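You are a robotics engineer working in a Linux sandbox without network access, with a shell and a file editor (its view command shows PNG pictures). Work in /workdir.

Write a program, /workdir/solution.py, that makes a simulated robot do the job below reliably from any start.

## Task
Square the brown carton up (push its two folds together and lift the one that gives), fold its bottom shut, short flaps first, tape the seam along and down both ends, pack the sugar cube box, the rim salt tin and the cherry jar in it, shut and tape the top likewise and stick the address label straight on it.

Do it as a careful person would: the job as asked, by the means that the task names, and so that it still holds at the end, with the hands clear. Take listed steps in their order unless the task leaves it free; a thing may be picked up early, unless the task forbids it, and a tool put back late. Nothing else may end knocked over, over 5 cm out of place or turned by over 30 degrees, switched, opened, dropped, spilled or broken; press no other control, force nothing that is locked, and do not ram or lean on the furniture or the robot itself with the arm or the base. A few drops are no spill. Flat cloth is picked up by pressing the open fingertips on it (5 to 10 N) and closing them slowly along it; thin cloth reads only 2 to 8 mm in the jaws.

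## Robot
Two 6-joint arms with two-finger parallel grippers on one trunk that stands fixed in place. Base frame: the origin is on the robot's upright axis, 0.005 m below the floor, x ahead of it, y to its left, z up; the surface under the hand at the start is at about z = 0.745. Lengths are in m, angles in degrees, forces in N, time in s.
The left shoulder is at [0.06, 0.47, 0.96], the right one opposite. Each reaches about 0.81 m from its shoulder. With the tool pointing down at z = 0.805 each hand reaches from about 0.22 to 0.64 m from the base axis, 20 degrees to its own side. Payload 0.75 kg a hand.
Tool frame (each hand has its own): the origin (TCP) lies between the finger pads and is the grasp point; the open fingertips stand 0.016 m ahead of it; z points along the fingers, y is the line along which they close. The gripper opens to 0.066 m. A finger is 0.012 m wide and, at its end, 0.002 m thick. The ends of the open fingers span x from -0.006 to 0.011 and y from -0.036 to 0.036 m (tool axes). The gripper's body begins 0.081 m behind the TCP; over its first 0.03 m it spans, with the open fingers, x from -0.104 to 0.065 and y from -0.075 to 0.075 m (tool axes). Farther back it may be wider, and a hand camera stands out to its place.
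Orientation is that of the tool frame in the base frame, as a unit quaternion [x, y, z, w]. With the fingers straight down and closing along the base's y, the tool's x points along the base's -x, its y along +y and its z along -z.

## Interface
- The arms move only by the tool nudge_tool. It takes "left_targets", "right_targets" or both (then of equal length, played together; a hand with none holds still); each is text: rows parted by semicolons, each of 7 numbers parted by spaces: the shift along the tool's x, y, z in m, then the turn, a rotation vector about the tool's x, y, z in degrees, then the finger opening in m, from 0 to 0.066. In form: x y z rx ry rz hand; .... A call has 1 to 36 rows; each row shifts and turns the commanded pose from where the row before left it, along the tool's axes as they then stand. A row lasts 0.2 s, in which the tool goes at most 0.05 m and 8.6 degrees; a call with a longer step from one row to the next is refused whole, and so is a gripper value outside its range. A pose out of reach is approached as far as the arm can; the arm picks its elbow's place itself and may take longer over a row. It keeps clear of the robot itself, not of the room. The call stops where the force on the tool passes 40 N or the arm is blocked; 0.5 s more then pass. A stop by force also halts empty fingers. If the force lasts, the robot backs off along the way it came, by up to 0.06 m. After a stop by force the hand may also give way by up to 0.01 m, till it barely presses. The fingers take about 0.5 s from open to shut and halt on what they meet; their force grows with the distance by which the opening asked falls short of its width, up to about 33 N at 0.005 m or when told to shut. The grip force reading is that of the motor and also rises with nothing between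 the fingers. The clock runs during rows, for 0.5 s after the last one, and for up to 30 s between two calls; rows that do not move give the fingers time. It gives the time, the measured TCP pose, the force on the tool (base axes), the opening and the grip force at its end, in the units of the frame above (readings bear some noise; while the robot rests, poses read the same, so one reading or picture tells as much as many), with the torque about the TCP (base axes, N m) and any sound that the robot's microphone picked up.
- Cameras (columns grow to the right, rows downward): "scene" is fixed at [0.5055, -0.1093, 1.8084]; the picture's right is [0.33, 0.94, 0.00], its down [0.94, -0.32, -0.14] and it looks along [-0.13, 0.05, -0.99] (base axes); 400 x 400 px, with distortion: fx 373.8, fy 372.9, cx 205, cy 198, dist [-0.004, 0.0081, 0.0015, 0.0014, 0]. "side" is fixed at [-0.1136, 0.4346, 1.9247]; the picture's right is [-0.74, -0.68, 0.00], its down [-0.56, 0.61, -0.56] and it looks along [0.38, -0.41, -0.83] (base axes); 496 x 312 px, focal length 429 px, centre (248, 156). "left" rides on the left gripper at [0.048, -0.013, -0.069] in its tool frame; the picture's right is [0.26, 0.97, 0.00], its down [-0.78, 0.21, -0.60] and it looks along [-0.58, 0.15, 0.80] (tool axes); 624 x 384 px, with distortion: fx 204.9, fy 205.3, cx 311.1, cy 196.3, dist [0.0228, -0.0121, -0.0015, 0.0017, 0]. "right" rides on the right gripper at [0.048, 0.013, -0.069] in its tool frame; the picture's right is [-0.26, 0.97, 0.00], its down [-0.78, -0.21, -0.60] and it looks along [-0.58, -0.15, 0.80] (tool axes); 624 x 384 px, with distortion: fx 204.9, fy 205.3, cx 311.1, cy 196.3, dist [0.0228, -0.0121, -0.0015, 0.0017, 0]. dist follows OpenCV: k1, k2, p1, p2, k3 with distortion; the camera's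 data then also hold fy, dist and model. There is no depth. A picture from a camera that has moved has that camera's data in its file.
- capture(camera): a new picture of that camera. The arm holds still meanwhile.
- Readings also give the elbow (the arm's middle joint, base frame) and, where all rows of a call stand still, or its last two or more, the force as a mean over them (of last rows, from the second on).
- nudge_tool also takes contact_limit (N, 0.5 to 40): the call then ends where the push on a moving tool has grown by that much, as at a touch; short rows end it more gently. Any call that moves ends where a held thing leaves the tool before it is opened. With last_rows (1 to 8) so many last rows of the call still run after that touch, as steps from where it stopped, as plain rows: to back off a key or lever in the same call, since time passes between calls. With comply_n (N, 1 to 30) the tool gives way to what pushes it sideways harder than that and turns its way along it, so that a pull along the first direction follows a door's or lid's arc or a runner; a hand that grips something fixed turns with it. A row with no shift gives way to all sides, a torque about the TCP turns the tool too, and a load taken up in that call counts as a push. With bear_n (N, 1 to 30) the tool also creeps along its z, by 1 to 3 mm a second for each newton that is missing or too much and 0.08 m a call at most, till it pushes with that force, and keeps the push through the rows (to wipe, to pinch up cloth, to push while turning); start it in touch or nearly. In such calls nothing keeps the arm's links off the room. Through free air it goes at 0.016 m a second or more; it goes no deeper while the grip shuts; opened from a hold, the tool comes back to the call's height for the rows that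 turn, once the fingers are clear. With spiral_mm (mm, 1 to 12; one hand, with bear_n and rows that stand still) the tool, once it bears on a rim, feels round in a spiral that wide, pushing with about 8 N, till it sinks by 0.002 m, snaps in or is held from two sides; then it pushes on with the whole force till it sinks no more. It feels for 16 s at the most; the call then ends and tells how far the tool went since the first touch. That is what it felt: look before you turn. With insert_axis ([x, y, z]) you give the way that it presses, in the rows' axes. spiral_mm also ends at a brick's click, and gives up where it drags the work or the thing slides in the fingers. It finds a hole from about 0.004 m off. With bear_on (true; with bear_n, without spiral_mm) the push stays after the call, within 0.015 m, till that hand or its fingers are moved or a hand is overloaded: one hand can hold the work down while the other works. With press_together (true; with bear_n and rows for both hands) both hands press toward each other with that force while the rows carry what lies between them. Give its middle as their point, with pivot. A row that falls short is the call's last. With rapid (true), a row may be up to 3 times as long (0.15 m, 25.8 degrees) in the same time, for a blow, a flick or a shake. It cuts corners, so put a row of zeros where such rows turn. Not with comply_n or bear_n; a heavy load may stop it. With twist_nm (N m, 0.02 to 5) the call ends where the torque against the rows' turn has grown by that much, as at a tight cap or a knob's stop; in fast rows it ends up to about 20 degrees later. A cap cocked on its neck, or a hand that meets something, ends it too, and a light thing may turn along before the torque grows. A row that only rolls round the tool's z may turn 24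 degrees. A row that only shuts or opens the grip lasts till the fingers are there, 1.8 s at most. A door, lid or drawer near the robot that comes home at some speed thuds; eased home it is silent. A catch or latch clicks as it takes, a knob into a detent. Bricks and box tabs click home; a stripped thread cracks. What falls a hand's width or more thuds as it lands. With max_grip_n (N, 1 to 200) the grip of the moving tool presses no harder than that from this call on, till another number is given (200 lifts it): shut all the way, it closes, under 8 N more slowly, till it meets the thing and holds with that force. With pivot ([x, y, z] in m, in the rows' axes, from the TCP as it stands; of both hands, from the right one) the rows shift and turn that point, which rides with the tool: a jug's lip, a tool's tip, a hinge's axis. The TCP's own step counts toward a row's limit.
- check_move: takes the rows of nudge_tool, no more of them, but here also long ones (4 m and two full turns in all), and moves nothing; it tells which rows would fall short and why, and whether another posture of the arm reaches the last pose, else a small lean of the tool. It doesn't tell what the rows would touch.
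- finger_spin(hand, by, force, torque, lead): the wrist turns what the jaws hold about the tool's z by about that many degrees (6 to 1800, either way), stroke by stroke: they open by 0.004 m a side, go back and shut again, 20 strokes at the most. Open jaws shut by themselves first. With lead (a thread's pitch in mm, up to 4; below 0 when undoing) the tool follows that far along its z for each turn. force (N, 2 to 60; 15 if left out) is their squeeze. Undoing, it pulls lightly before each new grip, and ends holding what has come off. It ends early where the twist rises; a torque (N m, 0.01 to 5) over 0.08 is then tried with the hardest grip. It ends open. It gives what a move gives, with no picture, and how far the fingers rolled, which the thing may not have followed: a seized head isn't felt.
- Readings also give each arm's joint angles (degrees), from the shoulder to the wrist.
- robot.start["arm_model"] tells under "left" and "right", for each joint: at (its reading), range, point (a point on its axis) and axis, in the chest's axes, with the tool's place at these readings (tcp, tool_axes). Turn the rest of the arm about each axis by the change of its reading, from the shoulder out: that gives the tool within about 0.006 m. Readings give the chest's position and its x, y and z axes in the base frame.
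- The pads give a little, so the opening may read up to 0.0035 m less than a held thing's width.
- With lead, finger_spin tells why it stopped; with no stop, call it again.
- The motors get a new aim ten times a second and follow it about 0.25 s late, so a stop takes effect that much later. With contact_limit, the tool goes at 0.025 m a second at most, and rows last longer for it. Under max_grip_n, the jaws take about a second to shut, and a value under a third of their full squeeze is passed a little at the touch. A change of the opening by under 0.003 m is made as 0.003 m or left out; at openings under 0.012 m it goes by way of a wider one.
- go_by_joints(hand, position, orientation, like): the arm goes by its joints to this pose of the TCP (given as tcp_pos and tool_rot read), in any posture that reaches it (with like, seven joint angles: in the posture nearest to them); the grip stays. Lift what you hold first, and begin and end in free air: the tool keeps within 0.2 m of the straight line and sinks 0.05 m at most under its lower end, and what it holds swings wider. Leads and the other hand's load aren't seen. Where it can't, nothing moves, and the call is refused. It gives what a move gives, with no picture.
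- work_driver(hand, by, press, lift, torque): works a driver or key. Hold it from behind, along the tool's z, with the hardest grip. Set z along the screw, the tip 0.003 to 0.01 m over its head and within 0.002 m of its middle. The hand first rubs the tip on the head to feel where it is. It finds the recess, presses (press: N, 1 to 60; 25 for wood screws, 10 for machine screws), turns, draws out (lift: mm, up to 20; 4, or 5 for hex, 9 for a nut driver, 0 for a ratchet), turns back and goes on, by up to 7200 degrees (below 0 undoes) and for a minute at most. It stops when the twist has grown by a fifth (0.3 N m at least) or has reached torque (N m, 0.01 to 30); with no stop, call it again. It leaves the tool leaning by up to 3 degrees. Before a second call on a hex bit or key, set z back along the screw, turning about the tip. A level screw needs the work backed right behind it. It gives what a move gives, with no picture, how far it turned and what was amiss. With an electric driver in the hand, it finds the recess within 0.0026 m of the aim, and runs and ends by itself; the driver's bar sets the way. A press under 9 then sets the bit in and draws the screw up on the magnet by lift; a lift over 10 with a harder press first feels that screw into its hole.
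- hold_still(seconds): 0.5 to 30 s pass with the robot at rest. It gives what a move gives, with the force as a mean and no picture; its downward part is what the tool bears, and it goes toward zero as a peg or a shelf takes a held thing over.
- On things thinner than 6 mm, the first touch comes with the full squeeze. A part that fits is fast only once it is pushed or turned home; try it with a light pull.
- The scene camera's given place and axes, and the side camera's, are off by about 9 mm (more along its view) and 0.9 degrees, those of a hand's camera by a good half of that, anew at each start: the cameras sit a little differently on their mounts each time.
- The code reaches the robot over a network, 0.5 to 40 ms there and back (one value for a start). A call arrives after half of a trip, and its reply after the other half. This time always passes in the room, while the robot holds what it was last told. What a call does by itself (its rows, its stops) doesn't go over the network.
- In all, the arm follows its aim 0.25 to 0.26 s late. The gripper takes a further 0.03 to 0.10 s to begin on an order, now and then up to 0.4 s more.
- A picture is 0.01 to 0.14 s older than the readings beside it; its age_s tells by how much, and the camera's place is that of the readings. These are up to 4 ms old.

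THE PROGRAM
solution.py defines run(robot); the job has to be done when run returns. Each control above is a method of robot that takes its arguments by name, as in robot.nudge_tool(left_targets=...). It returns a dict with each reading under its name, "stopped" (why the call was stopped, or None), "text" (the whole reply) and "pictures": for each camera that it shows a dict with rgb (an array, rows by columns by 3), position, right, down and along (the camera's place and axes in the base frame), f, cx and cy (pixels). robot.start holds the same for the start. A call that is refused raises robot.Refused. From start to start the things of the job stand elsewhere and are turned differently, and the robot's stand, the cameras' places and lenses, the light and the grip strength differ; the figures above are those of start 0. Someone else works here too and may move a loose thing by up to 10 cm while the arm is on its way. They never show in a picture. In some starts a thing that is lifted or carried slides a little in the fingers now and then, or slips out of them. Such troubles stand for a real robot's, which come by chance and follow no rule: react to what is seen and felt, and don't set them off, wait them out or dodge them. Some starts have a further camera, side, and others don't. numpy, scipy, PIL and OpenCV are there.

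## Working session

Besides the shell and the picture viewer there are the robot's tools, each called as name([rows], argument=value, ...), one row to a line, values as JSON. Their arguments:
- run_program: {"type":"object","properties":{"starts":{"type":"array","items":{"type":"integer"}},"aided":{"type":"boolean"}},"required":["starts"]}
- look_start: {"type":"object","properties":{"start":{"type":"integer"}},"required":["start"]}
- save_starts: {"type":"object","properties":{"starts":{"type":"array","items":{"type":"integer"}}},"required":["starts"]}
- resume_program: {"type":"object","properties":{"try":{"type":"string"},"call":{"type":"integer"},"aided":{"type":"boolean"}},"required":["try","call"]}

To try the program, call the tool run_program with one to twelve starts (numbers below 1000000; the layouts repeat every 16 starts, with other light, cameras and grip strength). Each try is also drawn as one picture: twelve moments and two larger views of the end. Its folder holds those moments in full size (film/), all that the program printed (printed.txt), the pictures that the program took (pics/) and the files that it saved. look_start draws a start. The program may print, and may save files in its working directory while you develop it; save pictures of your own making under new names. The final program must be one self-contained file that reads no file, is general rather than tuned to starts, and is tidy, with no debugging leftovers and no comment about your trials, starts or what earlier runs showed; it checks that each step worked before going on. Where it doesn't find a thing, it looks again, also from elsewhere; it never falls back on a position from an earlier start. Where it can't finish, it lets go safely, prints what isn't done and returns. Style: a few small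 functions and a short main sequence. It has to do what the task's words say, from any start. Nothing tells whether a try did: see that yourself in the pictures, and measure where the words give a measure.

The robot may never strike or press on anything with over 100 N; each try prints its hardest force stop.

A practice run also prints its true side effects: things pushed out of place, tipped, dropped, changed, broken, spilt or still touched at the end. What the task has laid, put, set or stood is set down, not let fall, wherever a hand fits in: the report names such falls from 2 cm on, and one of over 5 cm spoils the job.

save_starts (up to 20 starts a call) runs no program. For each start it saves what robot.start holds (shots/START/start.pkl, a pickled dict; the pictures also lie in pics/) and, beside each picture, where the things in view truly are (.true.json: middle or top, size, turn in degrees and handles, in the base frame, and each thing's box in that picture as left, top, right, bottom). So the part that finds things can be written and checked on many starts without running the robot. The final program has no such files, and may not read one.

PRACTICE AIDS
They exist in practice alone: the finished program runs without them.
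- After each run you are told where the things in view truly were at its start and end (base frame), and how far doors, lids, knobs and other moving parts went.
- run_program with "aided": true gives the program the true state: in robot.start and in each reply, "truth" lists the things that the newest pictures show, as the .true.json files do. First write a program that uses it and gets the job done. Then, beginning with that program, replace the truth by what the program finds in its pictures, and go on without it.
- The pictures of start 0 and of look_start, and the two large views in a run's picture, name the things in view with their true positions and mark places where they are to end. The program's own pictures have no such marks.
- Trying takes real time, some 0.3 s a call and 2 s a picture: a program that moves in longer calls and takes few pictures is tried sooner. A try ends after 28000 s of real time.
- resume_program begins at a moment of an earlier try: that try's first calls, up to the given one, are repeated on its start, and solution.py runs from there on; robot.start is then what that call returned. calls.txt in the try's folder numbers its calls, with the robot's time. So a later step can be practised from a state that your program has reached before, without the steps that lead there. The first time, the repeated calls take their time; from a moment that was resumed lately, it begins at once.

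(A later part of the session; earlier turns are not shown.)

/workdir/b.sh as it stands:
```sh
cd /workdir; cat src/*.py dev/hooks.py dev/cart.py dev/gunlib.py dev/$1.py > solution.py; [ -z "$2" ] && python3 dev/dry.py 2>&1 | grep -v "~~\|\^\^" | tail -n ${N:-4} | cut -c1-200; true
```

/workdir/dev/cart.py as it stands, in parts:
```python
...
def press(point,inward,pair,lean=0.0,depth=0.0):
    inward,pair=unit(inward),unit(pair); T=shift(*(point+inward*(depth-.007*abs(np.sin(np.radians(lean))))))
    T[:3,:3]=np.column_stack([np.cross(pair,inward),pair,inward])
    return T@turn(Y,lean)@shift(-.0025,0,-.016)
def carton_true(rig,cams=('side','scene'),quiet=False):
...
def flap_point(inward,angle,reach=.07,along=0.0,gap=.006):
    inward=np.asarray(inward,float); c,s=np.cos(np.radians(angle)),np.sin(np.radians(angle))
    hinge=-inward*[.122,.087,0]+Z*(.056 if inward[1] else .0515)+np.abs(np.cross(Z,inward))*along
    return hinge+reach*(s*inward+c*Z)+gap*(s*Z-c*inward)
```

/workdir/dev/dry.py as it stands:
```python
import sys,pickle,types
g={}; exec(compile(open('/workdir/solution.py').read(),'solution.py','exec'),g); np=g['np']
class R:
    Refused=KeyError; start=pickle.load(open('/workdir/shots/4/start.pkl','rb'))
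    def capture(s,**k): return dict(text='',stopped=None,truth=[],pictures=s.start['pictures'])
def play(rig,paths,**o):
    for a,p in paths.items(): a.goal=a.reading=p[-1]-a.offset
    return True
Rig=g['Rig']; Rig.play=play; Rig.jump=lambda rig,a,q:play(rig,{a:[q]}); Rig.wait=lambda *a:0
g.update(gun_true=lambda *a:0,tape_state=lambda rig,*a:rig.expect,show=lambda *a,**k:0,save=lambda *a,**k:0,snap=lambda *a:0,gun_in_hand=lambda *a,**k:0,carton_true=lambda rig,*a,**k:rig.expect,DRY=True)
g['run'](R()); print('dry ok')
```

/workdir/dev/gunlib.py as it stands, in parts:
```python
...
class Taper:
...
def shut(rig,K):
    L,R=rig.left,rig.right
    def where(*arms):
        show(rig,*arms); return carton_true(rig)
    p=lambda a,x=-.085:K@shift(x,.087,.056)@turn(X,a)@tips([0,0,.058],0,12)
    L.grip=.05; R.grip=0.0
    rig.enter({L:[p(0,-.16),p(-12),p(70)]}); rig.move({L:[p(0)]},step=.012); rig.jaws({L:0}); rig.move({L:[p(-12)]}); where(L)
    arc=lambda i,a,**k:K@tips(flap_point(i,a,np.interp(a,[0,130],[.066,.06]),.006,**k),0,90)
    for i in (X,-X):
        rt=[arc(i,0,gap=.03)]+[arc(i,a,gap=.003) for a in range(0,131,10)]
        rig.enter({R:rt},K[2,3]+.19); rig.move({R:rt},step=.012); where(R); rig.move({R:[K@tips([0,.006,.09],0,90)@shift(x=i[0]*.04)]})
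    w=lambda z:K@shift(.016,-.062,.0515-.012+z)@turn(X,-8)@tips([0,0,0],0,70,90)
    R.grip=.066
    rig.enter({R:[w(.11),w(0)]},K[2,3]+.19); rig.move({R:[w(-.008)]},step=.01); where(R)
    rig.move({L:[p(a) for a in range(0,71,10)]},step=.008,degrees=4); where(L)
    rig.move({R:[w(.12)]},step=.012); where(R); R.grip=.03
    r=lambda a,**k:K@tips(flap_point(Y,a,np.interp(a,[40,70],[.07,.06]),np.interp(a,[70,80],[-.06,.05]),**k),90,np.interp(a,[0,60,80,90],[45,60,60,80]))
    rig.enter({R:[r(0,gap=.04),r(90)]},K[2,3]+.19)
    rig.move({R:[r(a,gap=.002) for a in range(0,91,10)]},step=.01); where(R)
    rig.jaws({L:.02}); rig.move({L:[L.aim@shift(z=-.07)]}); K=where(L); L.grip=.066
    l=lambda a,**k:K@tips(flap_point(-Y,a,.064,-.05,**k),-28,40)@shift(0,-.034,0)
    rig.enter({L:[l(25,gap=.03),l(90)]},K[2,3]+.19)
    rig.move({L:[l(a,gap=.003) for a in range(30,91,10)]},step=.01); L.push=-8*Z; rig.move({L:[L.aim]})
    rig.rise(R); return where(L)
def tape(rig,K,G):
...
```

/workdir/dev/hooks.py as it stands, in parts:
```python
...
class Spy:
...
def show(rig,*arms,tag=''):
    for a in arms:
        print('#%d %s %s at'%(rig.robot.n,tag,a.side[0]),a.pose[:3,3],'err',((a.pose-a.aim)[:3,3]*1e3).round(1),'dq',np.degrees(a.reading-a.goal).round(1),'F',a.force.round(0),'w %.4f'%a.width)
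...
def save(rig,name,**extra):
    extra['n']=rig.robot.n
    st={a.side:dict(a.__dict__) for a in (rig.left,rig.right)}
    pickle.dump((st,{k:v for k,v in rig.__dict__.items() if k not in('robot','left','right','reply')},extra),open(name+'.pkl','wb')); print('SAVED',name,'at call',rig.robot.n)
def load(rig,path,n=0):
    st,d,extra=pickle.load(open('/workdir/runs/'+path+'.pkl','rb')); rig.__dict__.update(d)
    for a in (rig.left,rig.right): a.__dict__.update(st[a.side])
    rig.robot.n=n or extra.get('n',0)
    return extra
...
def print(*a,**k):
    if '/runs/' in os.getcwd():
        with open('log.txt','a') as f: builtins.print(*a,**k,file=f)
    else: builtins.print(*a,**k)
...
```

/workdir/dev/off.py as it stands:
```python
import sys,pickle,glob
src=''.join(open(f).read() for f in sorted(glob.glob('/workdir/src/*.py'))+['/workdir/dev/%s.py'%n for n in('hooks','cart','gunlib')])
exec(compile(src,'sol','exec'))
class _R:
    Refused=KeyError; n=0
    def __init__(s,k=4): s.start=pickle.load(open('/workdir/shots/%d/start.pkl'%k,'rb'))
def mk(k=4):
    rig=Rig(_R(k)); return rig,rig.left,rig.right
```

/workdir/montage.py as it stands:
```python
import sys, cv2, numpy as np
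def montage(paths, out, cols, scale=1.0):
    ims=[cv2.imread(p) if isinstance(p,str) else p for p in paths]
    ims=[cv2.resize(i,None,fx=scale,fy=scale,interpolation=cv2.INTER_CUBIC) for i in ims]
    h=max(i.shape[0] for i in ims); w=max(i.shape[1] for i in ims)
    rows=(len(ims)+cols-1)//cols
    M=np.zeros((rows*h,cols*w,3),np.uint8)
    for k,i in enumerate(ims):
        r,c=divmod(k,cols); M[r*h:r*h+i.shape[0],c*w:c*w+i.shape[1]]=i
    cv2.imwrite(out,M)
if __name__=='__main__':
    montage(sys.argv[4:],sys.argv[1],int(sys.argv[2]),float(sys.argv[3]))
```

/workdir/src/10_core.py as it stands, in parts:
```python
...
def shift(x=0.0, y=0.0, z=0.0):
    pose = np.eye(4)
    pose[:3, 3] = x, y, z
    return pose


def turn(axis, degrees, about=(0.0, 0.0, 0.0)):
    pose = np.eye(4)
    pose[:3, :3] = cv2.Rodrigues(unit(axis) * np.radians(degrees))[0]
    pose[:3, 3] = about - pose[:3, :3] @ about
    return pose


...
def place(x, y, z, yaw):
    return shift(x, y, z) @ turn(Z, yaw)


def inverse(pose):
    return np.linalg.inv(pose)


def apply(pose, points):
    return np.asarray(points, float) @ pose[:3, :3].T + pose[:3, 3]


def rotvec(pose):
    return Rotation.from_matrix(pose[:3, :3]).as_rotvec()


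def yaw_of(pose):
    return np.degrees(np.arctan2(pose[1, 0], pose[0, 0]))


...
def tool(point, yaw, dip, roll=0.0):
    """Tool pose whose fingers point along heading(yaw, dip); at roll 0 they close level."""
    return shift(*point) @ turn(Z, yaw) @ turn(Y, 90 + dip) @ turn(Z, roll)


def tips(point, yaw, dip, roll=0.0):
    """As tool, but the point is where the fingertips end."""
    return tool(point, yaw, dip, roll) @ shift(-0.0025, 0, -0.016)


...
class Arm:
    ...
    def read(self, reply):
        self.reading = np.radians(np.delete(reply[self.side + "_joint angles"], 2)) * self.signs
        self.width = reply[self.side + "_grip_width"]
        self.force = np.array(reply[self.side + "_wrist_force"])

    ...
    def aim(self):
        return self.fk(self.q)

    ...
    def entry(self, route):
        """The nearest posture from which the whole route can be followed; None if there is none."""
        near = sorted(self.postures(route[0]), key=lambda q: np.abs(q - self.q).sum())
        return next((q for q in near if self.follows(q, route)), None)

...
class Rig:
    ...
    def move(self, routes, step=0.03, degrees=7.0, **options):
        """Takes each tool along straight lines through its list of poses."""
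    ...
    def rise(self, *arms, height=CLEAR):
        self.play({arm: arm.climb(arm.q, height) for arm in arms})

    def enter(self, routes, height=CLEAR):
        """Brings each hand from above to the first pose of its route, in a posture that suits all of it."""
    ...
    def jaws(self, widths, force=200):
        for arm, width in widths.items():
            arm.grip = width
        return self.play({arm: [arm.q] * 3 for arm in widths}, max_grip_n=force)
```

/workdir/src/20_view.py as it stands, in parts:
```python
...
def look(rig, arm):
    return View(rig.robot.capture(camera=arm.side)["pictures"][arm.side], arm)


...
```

```bash
cd /workdir && python3 - <<'E'
s=open('dev/gunlib.py').read()
a=s.index("    p=lambda a,x=-.085"); b=s.index("    w=lambda z:")
s=s[:a]+'''    p=lambda a,x=-.085:K@shift(x,.087,.056)@turn(X,a)@tips([0,0,.058],0,12)
    L.grip=R.grip=0.0
    sl=lambda a,**k:K@tips(flap_point(X,a,.062,0,**k),0,np.interp(a,[0,90],[35,55]))
    sr=lambda a,**k:K@tips(flap_point(-X,a,np.interp(a,[0,60],[.07,.062]),0,**k),0,90)
    A=[*range(0,111,10),110,110,100,85,70,55]
    rt={L:[sl(0,gap=.03)]+[sl(a,gap=.003) for a in A],R:[sr(0,gap=.035)]+[sr(a,gap=np.interp(a,[0,90],[.01,.003])) for a in A]}
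    rig.enter(rt,K[2,3]+.19); rig.move({a:r[:14] for a,r in rt.items()},step=.012); where(L,R); rig.move({a:r[14:] for a,r in rt.items()},step=.012)
    rig.move({L:[shift(z=.01)@L.aim@shift(z=-.06)],R:[shift(z=.04)@R.aim]}); K=where(); L.grip=.05
    rig.enter({L:[p(0,-.17),p(0),p(70)]},K[2,3]+.1)
'''+s[b:]
s=s.replace('''    rig.move({L:[p(a) for a in range(0,71,10)]},step=.008,degrees=4); where(L)
    rig.move({R:[w(.12)]},step=.012); where(R); R.grip=.03''','''    rig.move({L:[p(0)]},step=.012); rig.jaws({L:0})
    rig.move({L:[p(a) for a in range(0,51,10)]},step=.008,degrees=4); where(L)
    rig.move({R:[w(.12)]},step=.012); where(R); rig.move({L:[p(60),p(70)]},step=.008,degrees=4); R.grip=.03''')
s+='''
def upright(K): return K if K[2,2]>0 else K@turn(X,180)
def palms(K,side,roll,lean,depth,z):
    # box frame K; hand rolled about the box axis, body raised by lean
    inward=-side*K[:3,0]; P=apply(K,[side*.124,0,z]); T=press(P,inward,K[:3,1]*side*roll,0,depth-.007*np.sin(np.radians(lean)))
    c=abs(T[2,0]); return turn(np.cross(Z,inward),lean*c*c,P)@T
def flip(rig,K,table):
    L,R=rig.left,rig.right; L.grip=R.grip=.06; x,y,z=K[:3,3]; yaw=yaw_of(K); d=-.025; D=.006
    def at(a,lift=.015):
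        r=np.radians(a); low=.089*abs(np.sin(r))+(.142 if a<90 else .06)*abs(np.cos(r))
        return place(x,y,table+max(low+lift,np.interp(a,[0,60,120,180],[0,.18,.16,0])),np.interp(a,[0,50,130,180],[yaw,-72,-72,-58]))@turn(X,FLIP*a)
    Ks=[K]+[at(a) for a in range(0,181,6)]+[at(180,-.002)]
    h={L:lambda k,dd:palms(k,-1,1,10,dd,d),R:lambda k,dd:palms(k,1,1,10,dd,d)}
    rig.enter({a:[f(K,-.03)]+[f(k,D) for k in Ks] for a,f in h.items()})
    for ks in (Ks[:1],Ks[1:3],Ks[3:17],Ks[17:-1],Ks[-1:]):
        rig.move({a:[f(k,D) for k in ks] for a,f in h.items()},step=.008 if len(ks)<3 else .03); show(rig,L,R); carton_true(rig)
    rig.move({a:[f(Ks[-1],-.03)] for a,f in h.items()},step=.005); rig.rise(L,R); return upright(carton_true(rig))
FLIP=1
'''
open('dev/gunlib.py','w').write(s)
E
cat > dev/e29.py <<'E'
def run(robot):
    rig=Rig(Spy(robot)); L,R=rig.left,rig.right
    K=rig.expect=load(rig,'028_start4/up',60)['K']
    K=shut(rig,K); save(rig,'shut',K=K)
    K=tape(rig,K,place(.472,-.561,.742,12)); save(rig,'taped',K=K)
    K=flip(rig,K,.742); save(rig,'flipped',K=K)
E
sh b.sh e29; sed -i 's/^FLIP=1/FLIP=-1/' dev/gunlib.py; sh b.sh e29
```

```text
    rig.enter({a:[f(K,-.03)]+[f(k,D) for k in Ks] for a,f in h.items()})
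  File "solution.py", line 322, in enter
    raise Failed("the %s arm does not reach" % arm.side)
Failed: the left arm does not reach
    rig.enter({a:[f(K,-.03)]+[f(k,D) for k in Ks] for a,f in h.items()})
  File "solution.py", line 322, in enter
    raise Failed("the %s arm does not reach" % arm.side)
Failed: the left arm does not reach
```

```bash
cd /workdir && cat > tmp/f.py <<'E'
exec(open('dev/off.py').read())
rig,L,R=mk(4); table=.74
def palm(K,side,roll,lean,z,depth=.005):
    T=K@tips([side*(.124-depth),0,z],90+90*side,0,roll)
    return T@turn(Y,-lean*T[2,0],[.0025,0,.016])
def route(x,y,yaw,mid,end,F,side,roll,lean=10):
    def at(a,lift=.015):
        r=np.radians(a); low=.089*abs(np.sin(r))+(.142 if a<90 else .06)*abs(np.cos(r))
        return place(x,y,table+low+lift,np.interp(a,[0,50,130,180],[yaw,mid,mid,end]))@turn(X,F*a)
    return [palm(k,side,roll,lean,-.025) for k in [at(0,0)]+[at(a) for a in range(0,181,6)]+[at(180,0)]]
for (x,y) in ((.385,-.2),(.35,-.2),(.385,-.26),(.43,-.2),(.45,-.24)):
  for yaw in (-55,-65,-75):
    s='%.2f %.2f %d '%(x,y,yaw)
    for F in (1,-1):
        for a,side in ((L,-1),(R,1)):
            s+=' F%d %s:'%(F,a.side[0])+''.join('#' if a.entry(route(x,y,yaw,yaw,yaw,F,side,r)) is not None else '.' for r in range(150,211,10))
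    print(s)
rt=route(.385,-.2,-55,-55,-55,1,-1,180); print(rt[0][:3,2],rt[-1][:3,2],rt[-1][:3,0])
E
python3 tmp/f.py
```

```text
0.39 -0.20 -55  F1 l:#..#### F1 r:.###### F-1 l:##.#### F-1 r:.......
0.39 -0.20 -65  F1 l:....### F1 r:.###### F-1 l:###.... F-1 r:.......
0.39 -0.20 -75  F1 l:####..# F1 r:..##### F-1 l:####.## F-1 r:.......
0.35 -0.20 -55  F1 l:##.#### F1 r:.###### F-1 l:#..#### F-1 r:.......
0.35 -0.20 -65  F1 l:....### F1 r:..##### F-1 l:###.... F-1 r:.......
0.35 -0.20 -75  F1 l:####.## F1 r:..##### F-1 l:####... F-1 r:..##...
0.39 -0.26 -55  F1 l:#..#### F1 r:....... F-1 l:#..#### F-1 r:.......
0.39 -0.26 -65  F1 l:....### F1 r:.###### F-1 l:###.... F-1 r:.......
0.39 -0.26 -75  F1 l:####..# F1 r:..##### F-1 l:####.## F-1 r:.......
0.43 -0.20 -55  F1 l:...#### F1 r:....... F-1 l:##..... F-1 r:.......
0.43 -0.20 -65  F1 l:.....## F1 r:####### F-1 l:###.... F-1 r:.......
0.43 -0.20 -75  F1 l:####..# F1 r:.###### F-1 l:#####.# F-1 r:.......
0.45 -0.24 -55  F1 l:...#### F1 r:....... F-1 l:##.#### F-1 r:.......
0.45 -0.24 -65  F1 l:.....## F1 r:.....## F-1 l:###.... F-1 r:.......
0.45 -0.24 -75  F1 l:#####.# F1 r:.###### F-1 l:#####.# F-1 r:.......
[ 0.565 -0.807 -0.174] [ 0.565 -0.807 -0.174] [-0.1    0.142 -0.985]
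```

```bash
cd /workdir && python3 - <<'E'
s=open('dev/gunlib.py').read()
s=s[:s.index('def palms')]+'''def palm(K,side,roll,lean,z,depth=.005):
    T=K@tips([side*(.124-depth),0,z],90+90*side,0,roll)
    return T@turn(Y,-lean*T[2,0],[.0025,0,.016])
def flip(rig,K,table):
    L,R=rig.left,rig.right; L.grip=R.grip=.06; x,y,z=K[:3,3]; yaw=yaw_of(K); d=-.025; D=.005
    def at(a,lift=.02):
        r=np.radians(a); low=.089*abs(np.sin(r))+(.142 if a<90 else .06)*abs(np.cos(r))
        return place(x,y,table+max(low+lift,np.interp(a,[0,60,120,180],[0,.17,.14,0])),yaw)@turn(X,a)
    Ks=[K]+[at(a) for a in range(0,181,6)]+[at(180,-.001)]
    h={L:lambda k,dd:palm(k,-1,190,10,d,dd),R:lambda k,dd:palm(k,1,180,10,d,dd)}
    rig.enter({a:[f(K,-.02)]+[f(k,D) for k in Ks] for a,f in h.items()})
    for ks in (Ks[:1],Ks[1:3],Ks[3:17],Ks[17:-1],Ks[-1:]):
        rig.move({a:[f(k,D) for k in ks] for a,f in h.items()},step=.008 if len(ks)<3 else .03); show(rig,L,R); carton_true(rig)
    rig.move({a:[f(Ks[-1],-.02)] for a,f in h.items()},step=.005); rig.rise(L,R); return upright(carton_true(rig))
'''
open('dev/gunlib.py','w').write(s)
E
sh b.sh e29
cat > last.sh <<'E'
cd /workdir; D=${D:-$(ls -dt runs/* | head -1)}; echo $D; cat $D/log.txt 2>/dev/null | sed 's/dq \[[^]]*\]//; s/res 0..//; s/ [BFLR][TB]=-*[01]\b//g; s/  */ /g' | cut -c1-${W:-170}
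E
```

```text
dry ok
```

resume_program(try="028_start4", call=60, aided=true)

```text
start 4: the program crashed; ended at 284 s after 112 calls; force stops 0; side effects: none; picture: runs/052_start4/film.png
truly, at the start (base frame, m): brown carton middle [0.401, -0.137, 0.744], turned -88.0 degrees; sugar cube box middle [0.337, 0.19, 0.759], turned 132.0 degrees; brown carton inside top [0.352, -0.139, 0.831], turned -88.0 degrees; rim salt tin middle [0.296, 0.061, 0.759], turned 123.0 degrees; cherry jar middle [0.429, 0.044, 0.772], turned 159.0 degrees; address label middle [0.541, 0.134, 0.817], turned -113.0 degrees; brown carton left bottom flap middle [0.305, -0.105, 0.751], turned to 0.0 degrees (shut 90.0, open 0.0); brown carton front bottom flap middle [0.302, -0.14, 0.744], turned to 0.0 degrees (shut 90.0, open 0.0); brown carton left wall middle [0.4, -0.102, 0.751], turned to 2.0 degrees (shut 90.0, open 0.0); brown carton back bottom flap middle [0.307, -0.31, 0.754], turned to 0.0 degrees (shut 90.0, open 0.0); brown carton back wall middle [0.406, -0.307, 0.754], turned to 178.0 degrees (shut 90.0, open 0.0); brown carton left top flap middle [0.495, -0.099, 0.751], turned to 0.0 degrees (shut 90.0, open 0.0); label feeder middle [0.565, 0.123, 0.78], turned -113.0 degrees; brown carton front top flap middle [0.5, -0.134, 0.744], turned to 0.0 degrees (shut 90.0, open 0.0); brown carton back top flap middle [0.505, -0.304, 0.754], turned to 0.0 degrees (shut 90.0, open 0.0)
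truly, at the end (base frame, m): brown carton middle [0.33, -0.253, 0.884], turned -49.0 degrees; sugar cube box middle [0.337, 0.19, 0.759], turned 132.0 degrees; brown carton inside top [0.395, -0.196, 0.933], turned -49.0 degrees; rim salt tin middle [0.296, 0.061, 0.759], turned 123.0 degrees; cherry jar middle [0.436, 0.049, 0.772], turned 161.0 degrees; address label middle [0.541, 0.134, 0.817], turned -113.0 degrees; brown carton back bottom flap middle [0.424, -0.162, 0.939], turned to 90.3 degrees (shut 90.0, open 0.0); brown carton left bottom flap middle [0.342, -0.133, 0.936], turned to 90.0 degrees (shut 90.0, open 0.0); brown carton front bottom flap middle [0.362, -0.225, 0.939], turned to 90.2 degrees (shut 90.0, open 0.0); brown carton right bottom flap middle [0.444, -0.254, 0.936], turned to 90.0 degrees (shut 90.0, open 0.0); brown carton back wall middle [0.456, -0.134, 0.884], turned to 88.0 degrees (shut 90.0, open 0.0); brown carton left wall middle [0.313, -0.102, 0.884], turned to 92.0 degrees (shut 90.0, open 0.0); brown carton right wall middle [0.474, -0.285, 0.884], turned to 92.0 degrees (shut 90.0, open 0.0); brown carton left top flap middle [0.313, -0.102, 0.789], turned to -0.0 degrees (shut 90.0, open 0.0); red tape gun middle [0.473, -0.563, 0.771], turned 12.0 degrees; brown carton front top flap middle [0.331, -0.253, 0.785], turned to 1.2 degrees (shut 90.0, open 0.0)
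truly, parts that move: brown carton left bottom flap turns from 90 (shut) to 0 (open) degrees: 0 at the start, 0 to 103.2 on the way, 90 at the end; brown carton front bottom flap turns from 90 (shut) to 0 (open) degrees: 0 at the start, -0.4 to 90.3 on the way, 90.2 at the end; brown carton left wall turns from 90 (shut) to 0 (open) degrees: 2 at the start, 2 to 92.1 on the way, 92 at the end; brown carton back bottom flap turns from 90 (shut) to 0 (open) degrees: 0 at the start, -1.2 to 90.3 on the way, 90.3 at the end; brown carton back wall turns from 90 (shut) to 0 (open) degrees: 178 at the start, 87.9 to 178 on the way, 88 at the end; brown carton left top flap turns from 90 (shut) to 0 (open) degrees: 0 at the start, 0 to 0 on the way, -0 at the end; brown carton front top flap turns from 90 (shut) to 0 (open) degrees: 0 at the start, -0.4 to 3 on the way, 1.2 at the end; brown carton back top flap turns from 90 (shut) to 0 (open) degrees: 0 at the start, -1.6 to 1 on the way, -0.2 at the end
Traceback (most recent call last):
  File "solution.py", line 574, in run
    K=flip(rig,K,.742); save(rig,'flipped',K=K)
  File "solution.py", line 565, in flip
    rig.enter({a:[f(K,-.02)]+[f(k,D) for k in Ks] for a,f in h.items()})
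    ~~~~~~~~~^^^^^^^^^^^^^^^^^^^^^^^^^^^^^^^^^^^^^^^^^^^^^^^^^^^^^^^^^^^
  File "solution.py", line 322, in enter
    raise Failed("the %s arm does not reach" % arm.side)
<run_path>.Failed: the right arm does not reach
```

```bash
cd /workdir && ./last.sh
```

```text
runs/052_start4
#65 l at [ 0.354 -0.14 0.944] err [ 0.6 -1.2 12.5] F [ 10. -24. 5.] w 0.0000
#65 r at [ 0.428 -0.254 0.935] err [ 1.7 -1.4 2.2] F [ 4. 2. 10.] w 0.0000
 K [ 0.391 -0.201 0.884] yaw -56.3 tilt 0.0 th 88.1 LB=103 RB=110
 K [ 0.39 -0.201 0.884] yaw -56.0 tilt 0.1 th 88.1 LB=52 RB=57
#79 r at [ 0.346 -0.243 0.941] err [ 1.9 1.9 10.7] F [ 6. 7. 29.] w 0.0644
 K [ 0.385 -0.19 0.884] yaw -55.9 tilt 0.0 th 88.2 LB=81 RB=91
#84 l at [ 0.374 -0.093 0.991] err [ 8.5 3.9 10.4] F [-0. 14. 8.] w 0.0063
 K [ 0.384 -0.191 0.884] yaw -55.4 tilt 0.1 th 87.6 BB=35 LB=82 RB=91
#87 r at [ 0.343 -0.243 1.061] err [-1.7 1.6 1.9] F [-2. -1. -9.] w 0.0659
 K [ 0.381 -0.192 0.884] yaw -55.4 tilt 0.2 th 87.7 BB=39 LB=83 RB=91 FT=3
#95 r at [ 0.393 -0.251 0.963] err [-2.3 7.2 5.3] F [-13. -4. 4.] w 0.0289
 K [ 0.398 -0.192 0.884] yaw -51.9 tilt 0.0 th 92.1 BB=66 FB=85 LB=89 RB=89
#99 l at [ 0.307 -0.052 0.965] err [ 0. 1.7 -1.4] F [ 3. -15. -6.] w 0.0200
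 K [ 0.394 -0.192 0.884] yaw -48.8 tilt 0.1 th 92.1 BB=37 FB=86 LB=89 RB=89
#107 l at [ 0.342 -0.138 0.958] err [-0.6 -0.5 3.3] F [ 4. -6. 14.] w 0.0659
 K [ 0.394 -0.193 0.884] yaw -48.6 tilt 0.0 th 92.1 BB=90 FB=90 LB=89 RB=89
SAVED shut at call 109
 in hand [ 0.004 -0.001 0.016] -20.594483351341665
#121 (0.16, 0.005, 118) [ 0.157 -0.002 0.005] TRUE x 0.156 y -0.000 z 0.009 phi 119 lean -0.7 w 21.8 K [ 0.394 -0.193] -49
#123 (0.1365, 0.005, 118) [ 0.136 -0.001 0.002] TRUE x 0.134 y -0.000 z 0.007 phi 119 lean -0.7 w 21.8 K [ 0.394 -0.193] -49
#127 (0.1365, 0.005, 118, -4.5) [ 0.122 -0.007 0.016] TRUE x 0.136 y 0.005 z 0.006 phi 119 lean 1.5 w 23.3 K [ 0.394 -0.193] -49 126:rip
#129 (0.1365, 0.048, 118, -4.5) [ 0.122 -0.007 0.057] TRUE x 0.135 y 0.005 z 0.048 phi 119 lean 1.5 w 23.3 K [ 0.394 -0.193] -49 128:rip
#131 (0.1365, 0.0705, 110, -3) [ 0.113 -0.005 0.077] TRUE x 0.114 y 0.002 z 0.077 phi 116 lean -0.1 w 21.8 K [ 0.394 -0.193] -49
#133 (0.095, 0.0705, 84, 0, -7) [0.098 0.006 0.072] TRUE x 0.093 y -0.001 z 0.070 phi 84 lean 0.2 w 21.8 K [ 0.394 -0.193] -49 132:rip
#135 (0.06, 0.0705, 80, 0, -7) [0.063 0.006 0.072] TRUE x 0.060 y 0.001 z 0.071 phi 80 lean 0.4 w 21.8 K [ 0.394 -0.193] -49 134:rip, rip
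#138 l at [ 0.425 -0.113 0.957] err [1.4 1. 5.3] F [-1. 1. 26.] w 0.0000
#140 (-0.02, 0.0705, 80, 0, -7) [-0.013 0.01 0.071] TRUE x -0.014 y 0.004 z 0.070 phi 79 lean 0.2 w 21.8 K [ 0.392 -0.195] -49 139:rip, rip
#142 (-0.122, 0.0705, 80, 0, -7) [-0.115 0.011 0.072] TRUE x -0.114 y 0.004 z 0.071 phi 79 lean 0.2 w 21.8 K [ 0.392 -0.195] -49 141:rip, rip, rip
#145 (-0.14, 0.056, 22) [-0.142 -0.001 0.056] TRUE x -0.143 y -0.004 z 0.052 phi 24 lean -1.5 w 21.8 K [ 0.392 -0.195] -49
#147 (-0.1365, 0.056, 22, 4.5) [-0.128 0.001 0.072] TRUE x -0.134 y -0.008 z 0.060 phi 22 lean -1.5 w 22.2 K [ 0.393 -0.194] -49 146:rip
#149 (-0.1365, 0.03, 22, 4.5) [-0.134 0.005 0.06 ] TRUE x -0.135 y -0.011 z 0.058 phi 17 lean -1.3 w 21.8 K [ 0.393 -0.194] -49
#151 (-0.1365, 0.01, 22, 4.5) [-0.14 0.007 0.045] TRUE x -0.134 y -0.009 z 0.059 phi 10 lean -0.5 w 22.9 K [ 0.393 -0.194] -49
#153 (-0.14150000000000001, 0.01, 40) [-0.142 -0.001 0.007] TRUE x -0.157 y 0.002 z -0.004 phi 46 lean 0.5 w 22.6 K [ 0.393 -0.194] -49
#155 (-0.14850000000000002, -0.005, 65) [-0.153 -0.001 -0.005] TRUE x -0.170 y -0.000 z -0.009 phi 71 lean 0.2 w 22.6 K [ 0.393 -0.194] -49
#157 (-0.1665, -0.02, 75) [-0.178 0.002 -0.008] TRUE x -0.191 y 0.002 z -0.008 phi 80 lean 1.4 w 22.6 K [ 0.393 -0.194] -49
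#159 (-0.2265, 0, 75) [-0.227 -0.002 -0. ] TRUE x -0.239 y -0.003 z -0.000 phi 79 lean -0.7 w 22.2 K [ 0.393 -0.194] -49 158:snap
#161 (-0.21650000000000003, 0.1, 75) [-0.218 -0.002 0.099] TRUE x -0.231 y -0.002 z 0.100 phi 79 lean -0.3 w 22.2 K [ 0.393 -0.194] -49
 gun [0.473, -0.563, 0.771] 12.0 0 [0.742, 0.8] [[0.385, -0.599, 0.771]] fresh
 K [ 0.393 -0.194 0.884] yaw -48.7 tilt 0.1 th 92.0 BB=90 FB=90 LB=90 RB=90
SAVED taped at call 172
```

```bash
cd /workdir && python3 - <<'E'
s=open('dev/gunlib.py').read()
s=s.replace("h={L:lambda k,dd:palm(k,-1,190,10,d,dd),R:lambda k,dd:palm(k,1,180,10,d,dd)}","h={L:lambda k,dd:palm(k,-1,195,10,d,dd),R:lambda k,dd:palm(k,1,180,10,d,dd)}")
s=s.replace("x,y,z=K[:3,3]; yaw=yaw_of(K);","x,y,z=K[:3,3]; yaw=-58; K=place(x,y,z,yaw);")
open('dev/gunlib.py','w').write(s)
E
cat > dev/e30.py <<'E'
def run(robot):
    rig=Rig(Spy(robot)); L,R=rig.left,rig.right
    K=rig.expect=load(rig,'052_start4/taped')['K']; L.grip=R.grip=.066
    rig.enter({L:[K@tips([-.2,0,.02],0,60)],R:[K@tips([.2,0,.09],90,90)]})
    if 'DRY' not in globals(): look(rig,L); look(rig,R)
    K=flip(rig,K,.742); save(rig,'flipped',K=K)
E
sh b.sh e30
```

```text
dry ok
```

resume_program(try="052_start4", call=172, aided=true)

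```text
start 4: the program ran to its end; ended at 333 s after 33 calls; force stops 0; side effects: none; picture: runs/053_start4/film.png
truly, at the start (base frame, m): brown carton middle [0.401, -0.137, 0.744], turned -88.0 degrees; sugar cube box middle [0.337, 0.19, 0.759], turned 132.0 degrees; brown carton inside top [0.352, -0.139, 0.831], turned -88.0 degrees; rim salt tin middle [0.296, 0.061, 0.759], turned 123.0 degrees; cherry jar middle [0.429, 0.044, 0.772], turned 159.0 degrees; address label middle [0.541, 0.134, 0.817], turned -113.0 degrees; brown carton left bottom flap middle [0.305, -0.105, 0.751], turned to 0.0 degrees (shut 90.0, open 0.0); brown carton front bottom flap middle [0.302, -0.14, 0.744], turned to 0.0 degrees (shut 90.0, open 0.0); brown carton left wall middle [0.4, -0.102, 0.751], turned to 2.0 degrees (shut 90.0, open 0.0); brown carton back bottom flap middle [0.307, -0.31, 0.754], turned to 0.0 degrees (shut 90.0, open 0.0); brown carton back wall middle [0.406, -0.307, 0.754], turned to 178.0 degrees (shut 90.0, open 0.0); brown carton left top flap middle [0.495, -0.099, 0.751], turned to 0.0 degrees (shut 90.0, open 0.0); label feeder middle [0.565, 0.123, 0.78], turned -113.0 degrees; brown carton front top flap middle [0.5, -0.134, 0.744], turned to 0.0 degrees (shut 90.0, open 0.0); brown carton back top flap middle [0.505, -0.304, 0.754], turned to 0.0 degrees (shut 90.0, open 0.0)
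truly, at the end (base frame, m): brown carton middle [0.469, -0.161, 0.8], turned -65.0 degrees; sugar cube box middle [0.337, 0.19, 0.759], turned 132.0 degrees; brown carton inside top [0.391, -0.198, 0.75], turned -65.0 degrees; rim salt tin middle [0.314, 0.046, 0.759], turned 125.0 degrees; cherry jar middle [0.436, 0.049, 0.772], turned 161.0 degrees; address label middle [0.541, 0.134, 0.817], turned -113.0 degrees; brown carton right top flap middle [0.442, -0.305, 0.895], turned to -0.0 degrees (shut 90.0, open 0.0); brown carton front top flap middle [0.469, -0.161, 0.899], turned to 0.7 degrees (shut 90.0, open 0.0); brown carton back top flap middle [0.31, -0.23, 0.899], turned to 0.3 degrees (shut 90.0, open 0.0); brown carton right wall middle [0.442, -0.305, 0.8], turned to 91.9 degrees (shut 90.0, open 0.0); brown carton left top flap middle [0.337, -0.085, 0.895], turned to 0.0 degrees (shut 90.0, open 0.0); brown carton back wall middle [0.31, -0.23, 0.8], turned to 88.1 degrees (shut 90.0, open 0.0); brown carton right bottom flap middle [0.425, -0.266, 0.748], turned to 89.9 degrees (shut 90.0, open 0.0); brown carton front bottom flap middle [0.43, -0.179, 0.744], turned to 90.2 degrees (shut 90.0, open 0.0); brown carton back bottom flap middle [0.349, -0.211, 0.744], turned to 90.2 degrees (shut 90.0, open 0.0); leaflet middle [0.762, -0.295, 0.875], turned -93.0 degrees
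truly, parts that move: brown carton left bottom flap turns from 90 (shut) to 0 (open) degrees: 0 at the start, 0 to 103.2 on the way, 89.9 at the end; brown carton front bottom flap turns from 90 (shut) to 0 (open) degrees: 0 at the start, -0.4 to 90.3 on the way, 90.2 at the end; brown carton left wall turns from 90 (shut) to 0 (open) degrees: 2 at the start, 2 to 92.1 on the way, 91.9 at the end; brown carton back bottom flap turns from 90 (shut) to 0 (open) degrees: 0 at the start, -1.2 to 90.3 on the way, 90.2 at the end; brown carton back wall turns from 90 (shut) to 0 (open) degrees: 178 at the start, 87.9 to 178 on the way, 88.1 at the end; brown carton left top flap turns from 90 (shut) to 0 (open) degrees: 0 at the start, 0 to 0 on the way, 0 at the end; brown carton front top flap turns from 90 (shut) to 0 (open) degrees: 0 at the start, -0.4 to 3 on the way, 0.7 at the end; brown carton back top flap turns from 90 (shut) to 0 (open) degrees: 0 at the start, -1.6 to 1 on the way, 0.3 at the end
```

```bash
cd /workdir && ./last.sh; D=$(ls -dt runs/* | head -1); python3 montage.py tmp/m.png 2 1 $(ls $D/pics/*.png | grep -v /000_ | grep "left\|right" | head -2)
```

```text
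runs/053_start4
REFUSED go_by_joints it found no way there; nothing moved
#184 l at [ 0.331 -0.072 0.862] err [9.4 7.4 3.1] F [-14. 35. 13.] w 0.0618
#184 r at [ 0.467 -0.329 0.859] err [ 2. -20.8 0.2] F [ 26. -21. -9.] w 0.0614
 K [ 0.399 -0.198 0.884] yaw -53.0 tilt 0.0 th 92.0 BB=90 FB=90 LB=90 RB=90
#187 l at [ 0.333 -0.067 0.877] err [ 8.8 10.3 -10.5] F [ 1. 3. -12.] w 0.0611
#187 r at [ 0.468 -0.326 0.886] err [ 0.6 -19.2 -2. ] F [ 23. -16. -9.] w 0.0611
 K [ 0.399 -0.195 0.904] yaw -53.5 tilt 6.5 th 92.0 BB=90 FB=90 LB=90 RB=90
#190 l at [ 0.342 -0.065 0.903] err [-3.9 -0.3 5.4] F [-3. 2. -6.] w 0.0611
#190 r at [ 0.492 -0.313 0.894] err [ 4.4 -19.7 -2.7] F [-12. -13. 2.] w 0.0611
 K [ 0.396 -0.201 0.899] yaw -58.3 tilt 89.1 th 91.9 BB=90 FB=90 LB=90 RB=90
#193 l at [ 0.307 -0.083 0.844] err [-13.6 -2.5 -7.9] F [-11. 20. 8.] w 0.0611
#193 r at [ 0.47 -0.319 0.855] err [ 5.1 -11.3 3.2] F [15. -7. 3.] w 0.0607
 K [ 0.391 -0.199 0.821] yaw -63.9 tilt 177.8 th 91.9 BB=90 FB=90 LB=89 RB=90
#196 l at [ 0.307 -0.085 0.828] err [-13.5 -4.4 -3.5] F [-12. 18. 10.] w 0.0607
#196 r at [ 0.471 -0.32 0.835] err [ 6.3 -12.6 3.8] F [-6. -7. 6.] w 0.0607
 K [ 0.391 -0.201 0.803] yaw -63.3 tilt 178.7 th 91.9 BB=90 FB=90 LB=89 RB=89
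 #199 nudge_tool None left hand out of reach, approached as far as the arm can: row 4 (row 4: the arm would meet the robot's body; short by 0.004 m and 0.0 degrees)
REFUSED go_by_joints it found no way there; nothing moved
 K [ 0.39 -0.195 0.8 ] yaw -64.5 tilt 180.0 th 91.9 BB=90 FB=90 RB=89
SAVED flipped at call 203
```

View /workdir/tmp/m.png

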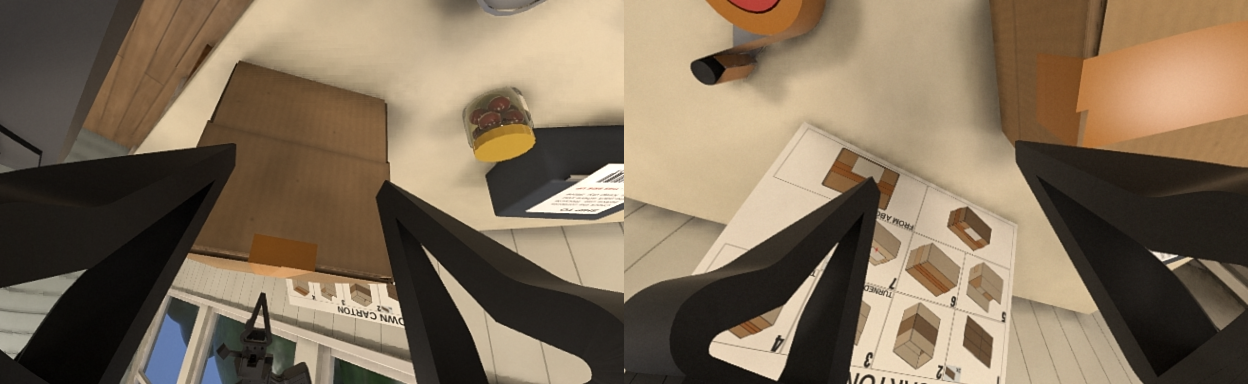

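```bash
cd /workdir && cat > dev/e31.py <<'E'
def probe(rig,arm,T):
    if 'DRY' in globals(): return
    st=inverse(arm.sent)@T; o=rig.robot.r.check_move(**{arm.side+'_targets':' '.join('%.5f'%v for v in (*st[:3,3],*np.degrees(rotvec(st)),arm.grip))}); rig.robot.n+=1; print(T[:3,3],o['text'][:260].replace('\n',' '))
def label_true(rig,*cams):
    if 'DRY' in globals(): return
    for c in cams: rig.robot.capture(camera=c)
    t=rig.robot.T['address label']; print('  label',t['centre'],t['yaw'],t['tilt'],t['foot_top_z'],t['size'],rig.robot.n-t['n'],'w',rig.left.width,rig.robot.H); rig.robot.H=[]
def run(robot):
    rig=Rig(Spy(robot)); L,R=rig.left,rig.right
    K=rig.expect=load(rig,'052_start4/taped')['K']; L.grip=0; R.grip=.066
    rig.enter({L:[tool([.27,.12,.95],0,90)]})
    for x in (.12,.16,.18,.2,.22,.24): probe(rig,L,tool([x,.12,.70],0,90)) if x==.12 else 0
    for x in (.15,.2,.23,.26):
        rig.move({L:[tool([x,.12,.95],0,90)]}); probe(rig,L,tool([x,.12,.62],0,90))
    B=place(.541,.134,.817,-23); L.grip=.024; T=B@tips([-.040,0,-.002],0,20,90)
    rig.enter({L:[T@shift(z=-.04),T],R:[tool([.49,-.0,.92],60,25)]}); label_true(rig,'left','right')
    rig.move({L:[T]},step=.008); show(rig,L); rig.jaws({L:0}); label_true(rig,'right'); save(rig,'pinch',K=K)
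    for d in ((0,0,.015),(-.02,0,.03),(-.03,0,.08)):
        rig.move({L:[B@shift(*d)@inverse(B)@T]},step=.006); show(rig,L); label_true(rig,'right')
    label_true(rig,'left'); save(rig,'held',K=K)
E
sh b.sh e31
```

```text
dry ok
```

resume_program(try="052_start4", call=172, aided=true)

```text
start 4: the program ran to its end; ended at 318 s after 28 calls; force stops 0; side effects: gift label is still touched; picture: runs/054_start4/film.png
truly, at the start (base frame, m): brown carton middle [0.401, -0.137, 0.744], turned -88.0 degrees; sugar cube box middle [0.337, 0.19, 0.759], turned 132.0 degrees; brown carton inside top [0.352, -0.139, 0.831], turned -88.0 degrees; rim salt tin middle [0.296, 0.061, 0.759], turned 123.0 degrees; cherry jar middle [0.429, 0.044, 0.772], turned 159.0 degrees; address label middle [0.541, 0.134, 0.817], turned -113.0 degrees; brown carton left bottom flap middle [0.305, -0.105, 0.751], turned to 0.0 degrees (shut 90.0, open 0.0); brown carton front bottom flap middle [0.302, -0.14, 0.744], turned to 0.0 degrees (shut 90.0, open 0.0); brown carton left wall middle [0.4, -0.102, 0.751], turned to 2.0 degrees (shut 90.0, open 0.0); brown carton back bottom flap middle [0.307, -0.31, 0.754], turned to 0.0 degrees (shut 90.0, open 0.0); brown carton back wall middle [0.406, -0.307, 0.754], turned to 178.0 degrees (shut 90.0, open 0.0); brown carton left top flap middle [0.495, -0.099, 0.751], turned to 0.0 degrees (shut 90.0, open 0.0); label feeder middle [0.565, 0.123, 0.78], turned -113.0 degrees; brown carton front top flap middle [0.5, -0.134, 0.744], turned to 0.0 degrees (shut 90.0, open 0.0); brown carton back top flap middle [0.505, -0.304, 0.754], turned to 0.0 degrees (shut 90.0, open 0.0)
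truly, at the end (base frame, m): brown carton middle [0.33, -0.253, 0.884], turned -49.0 degrees; sugar cube box middle [0.337, 0.19, 0.759], turned 132.0 degrees; brown carton inside top [0.395, -0.196, 0.933], turned -49.0 degrees; rim salt tin middle [0.296, 0.061, 0.759], turned 123.0 degrees; cherry jar middle [0.436, 0.049, 0.772], turned 161.0 degrees; address label middle [0.505, 0.149, 0.869], turned -113.0 degrees; brown carton back wall middle [0.456, -0.134, 0.884], turned to 88.0 degrees (shut 90.0, open 0.0); label feeder middle [0.565, 0.123, 0.78], turned -113.0 degrees; brown carton back bottom flap middle [0.424, -0.162, 0.939], turned to 90.3 degrees (shut 90.0, open 0.0); brown carton left bottom flap middle [0.342, -0.133, 0.936], turned to 90.0 degrees (shut 90.0, open 0.0); brown carton left wall middle [0.313, -0.102, 0.884], turned to 92.0 degrees (shut 90.0, open 0.0); brown carton left top flap middle [0.313, -0.102, 0.789], turned to -0.0 degrees (shut 90.0, open 0.0); brown carton right bottom flap middle [0.444, -0.254, 0.936], turned to 90.0 degrees (shut 90.0, open 0.0); brown carton front bottom flap middle [0.362, -0.225, 0.939], turned to 90.2 degrees (shut 90.0, open 0.0); brown carton right wall middle [0.474, -0.285, 0.884], turned to 92.0 degrees (shut 90.0, open 0.0); brown carton right top flap middle [0.474, -0.285, 0.789], turned to -0.0 degrees (shut 90.0, open 0.0)
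truly, parts that move: brown carton left bottom flap turns from 90 (shut) to 0 (open) degrees: 0 at the start, 0 to 90 on the way, 90 at the end; brown carton front bottom flap turns from 90 (shut) to 0 (open) degrees: 0 at the start, 0 to 90.2 on the way, 90.2 at the end; brown carton left wall turns from 90 (shut) to 0 (open) degrees: 2 at the start, 2 to 92 on the way, 92 at the end; brown carton back bottom flap turns from 90 (shut) to 0 (open) degrees: 0 at the start, 0 to 90.3 on the way, 90.3 at the end; brown carton back wall turns from 90 (shut) to 0 (open) degrees: 178 at the start, 88 to 178 on the way, 88 at the end; brown carton left top flap turns from 90 (shut) to 0 (open) degrees: 0 at the start, 0 to 0 on the way, -0 at the end; brown carton front top flap turns from 90 (shut) to 0 (open) degrees: 0 at the start, 0 to 1.2 on the way, 1.2 at the end; brown carton back top flap turns from 90 (shut) to 0 (open) degrees: 0 at the start, -0.2 to 0 on the way, -0.2 at the end
```

```bash
cd /workdir && W=300 ./last.sh; D=$(ls -dt runs/* | head -1); tail -n 3 $D/calls.txt | cut -c1-100; python3 montage.py tmp/m.png 3 .7 $(ls $D/pics/*.png | grep -v /000_ | grep "left\|right" | sed 4d | head -6)
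```

```text
runs/054_start4
[0.12 0.12 0.7 ] left hand would fall short: row 1 (row 1: the arm would meet the robot's body; short by 0.14 m and 3.0 degrees; no clear posture reaches the last pose from here)
[0.15 0.12 0.62] left hand would fall short: row 1 (row 1: the arm would meet the robot's body; short by 0.234 m and 4.0 degrees; no clear posture reaches the last pose from here; it does with the tool turned by [-21.0, 21.0, 0.0] degrees about the base axes)
[0.2 0.12 0.62] left hand would fall short: row 1 (row 1: the arm would meet the robot's body; short by 0.174 m and 3.0 degrees; no clear posture reaches the last pose from here; it does with the tool turned by [-11.0, 11.0, 0.0] degrees about the base axes)
[0.23 0.12 0.62] left hand would fall short: row 1 (row 1: the arm would meet the robot's body; short by 0.149 m and 2.0 degrees; another posture of the arm reaches the last pose)
[0.26 0.12 0.62] every row is in reach
 label [0.541, 0.134, 0.817] -113.0 0 [0.817, 0.818] [0.076, 0.114, 0.0] 0 w 0.0241 []
#191 l at [0.49 0.154 0.82 ] err [ 0.7 1.2 -0.2] F [-8. 7. 6.] w 0.0241
 label [0.542, 0.133, 0.819] -113.0 0 [0.817, 0.82] [0.076, 0.114, 0.0] 0 w 0.0033 []
SAVED pinch at call 193
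#194 l at [0.49 0.157 0.835] err [ 1.1 3.4 -0.4] F [ 7. -5. -12.] w 0.0004
 label [0.54, 0.137, 0.825] -113.0 3 [0.817, 0.833] [0.076, 0.114, 0.0] 0 w 0.0004 []
#196 l at [0.471 0.163 0.849] err [-0.1 1.7 -1.3] F [ 8. -7. -10.] w 0.0004
 label [0.52, 0.143, 0.832] -113.0 16 [0.817, 0.847] [0.076, 0.114, 0.0] 0 w 0.0004 []
#198 l at [0.462 0.166 0.9 ] err [ 0.1 0.8 -0.1] F [ 8. -8. -10.] w 0.0004
 label [0.505, 0.149, 0.869] -113.0 35 [0.839, 0.898] [0.076, 0.114, 0.0] 0 w 0.0004 []
 label [0.505, 0.149, 0.869] -113.0 35 [0.839, 0.898] [0.076, 0.114, 0.0] 0 w 0.0004 []
SAVED held at call 200
198 318.4 s nudge_tool
199 318.4 s capture
200 318.4 s capture
```

View /workdir/tmp/m.png

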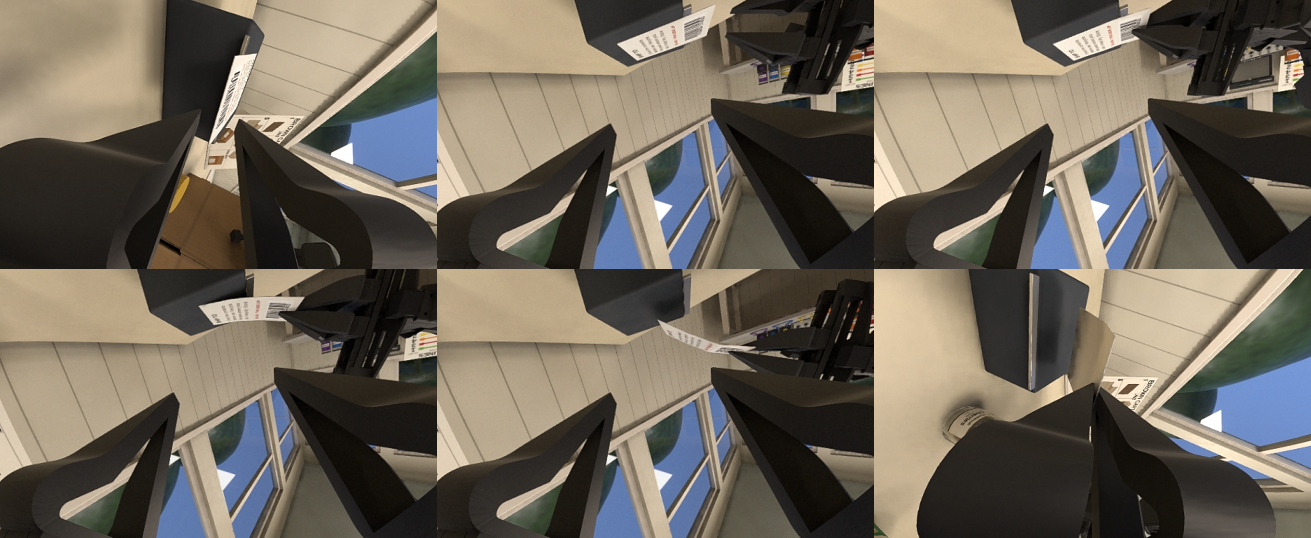

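```bash
cd /workdir && python3 - <<'E'
s=open('dev/e31.py').read()
s=s[s.index('def label_true'):s.index('def run')]+'''def run(robot):
    rig=Rig(Spy(robot)); L,R=rig.left,rig.right
    K=rig.expect=load(rig,'054_start4/held')['K']; B=K@shift(-.01,.044,.058); R.grip=.04
    l=lambda x,z:B@tips([x,0,z],0,20,90)
    r=lambda x,z,y=0:B@tips([x,y,z],180,80)
    rig.enter({R:[r(.06,.09),r(.045,0),r(-.05,0)]})
    rig.move({L:[shift(z=.14)@L.aim,l(-.02,.08)]}); label_true(rig,'right','side')
    for x,z in ((-.02,.055),(-.034,.03),(-.039,.012)):
        rig.move({L:[l(x,z)]},step=.006); show(rig,L); label_true(rig,'right','side')
    def dab(x,f=8):
        rig.move({R:[r(x,.015),r(x,0)]},step=.008); R.push=-f*Z; rig.move({R:[R.aim]*2}); show(rig,R); R.push=0*Z
    dab(.047); label_true(rig,'side'); rig.move({R:[r(.047,.015)]}); dab(.02); label_true(rig,'right','side'); save(rig,'tack',K=K)
    rig.jaws({L:.012}); label_true(rig,'right','side'); rig.move({L:[l(-.08,.014)]},step=.006); label_true(rig,'right','side')
    rig.move({L:[l(-.16,.05)]}); label_true(rig,'left','right','side')
    for x in (-.005,-.03,-.05): rig.move({R:[shift(z=.02)@R.aim]}); dab(x); label_true(rig,'side')
    rig.move({R:[r(0,.08)]});  label_true(rig,'left','right','side'); print(B[:3,3],yaw_of(B)-90); save(rig,'stuck',K=K)
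'''
open('dev/e32.py','w').write(s)
E
sh b.sh e32
```

```text
[ 0.42  -0.157  0.942] -138.66605104002966
dry ok
```

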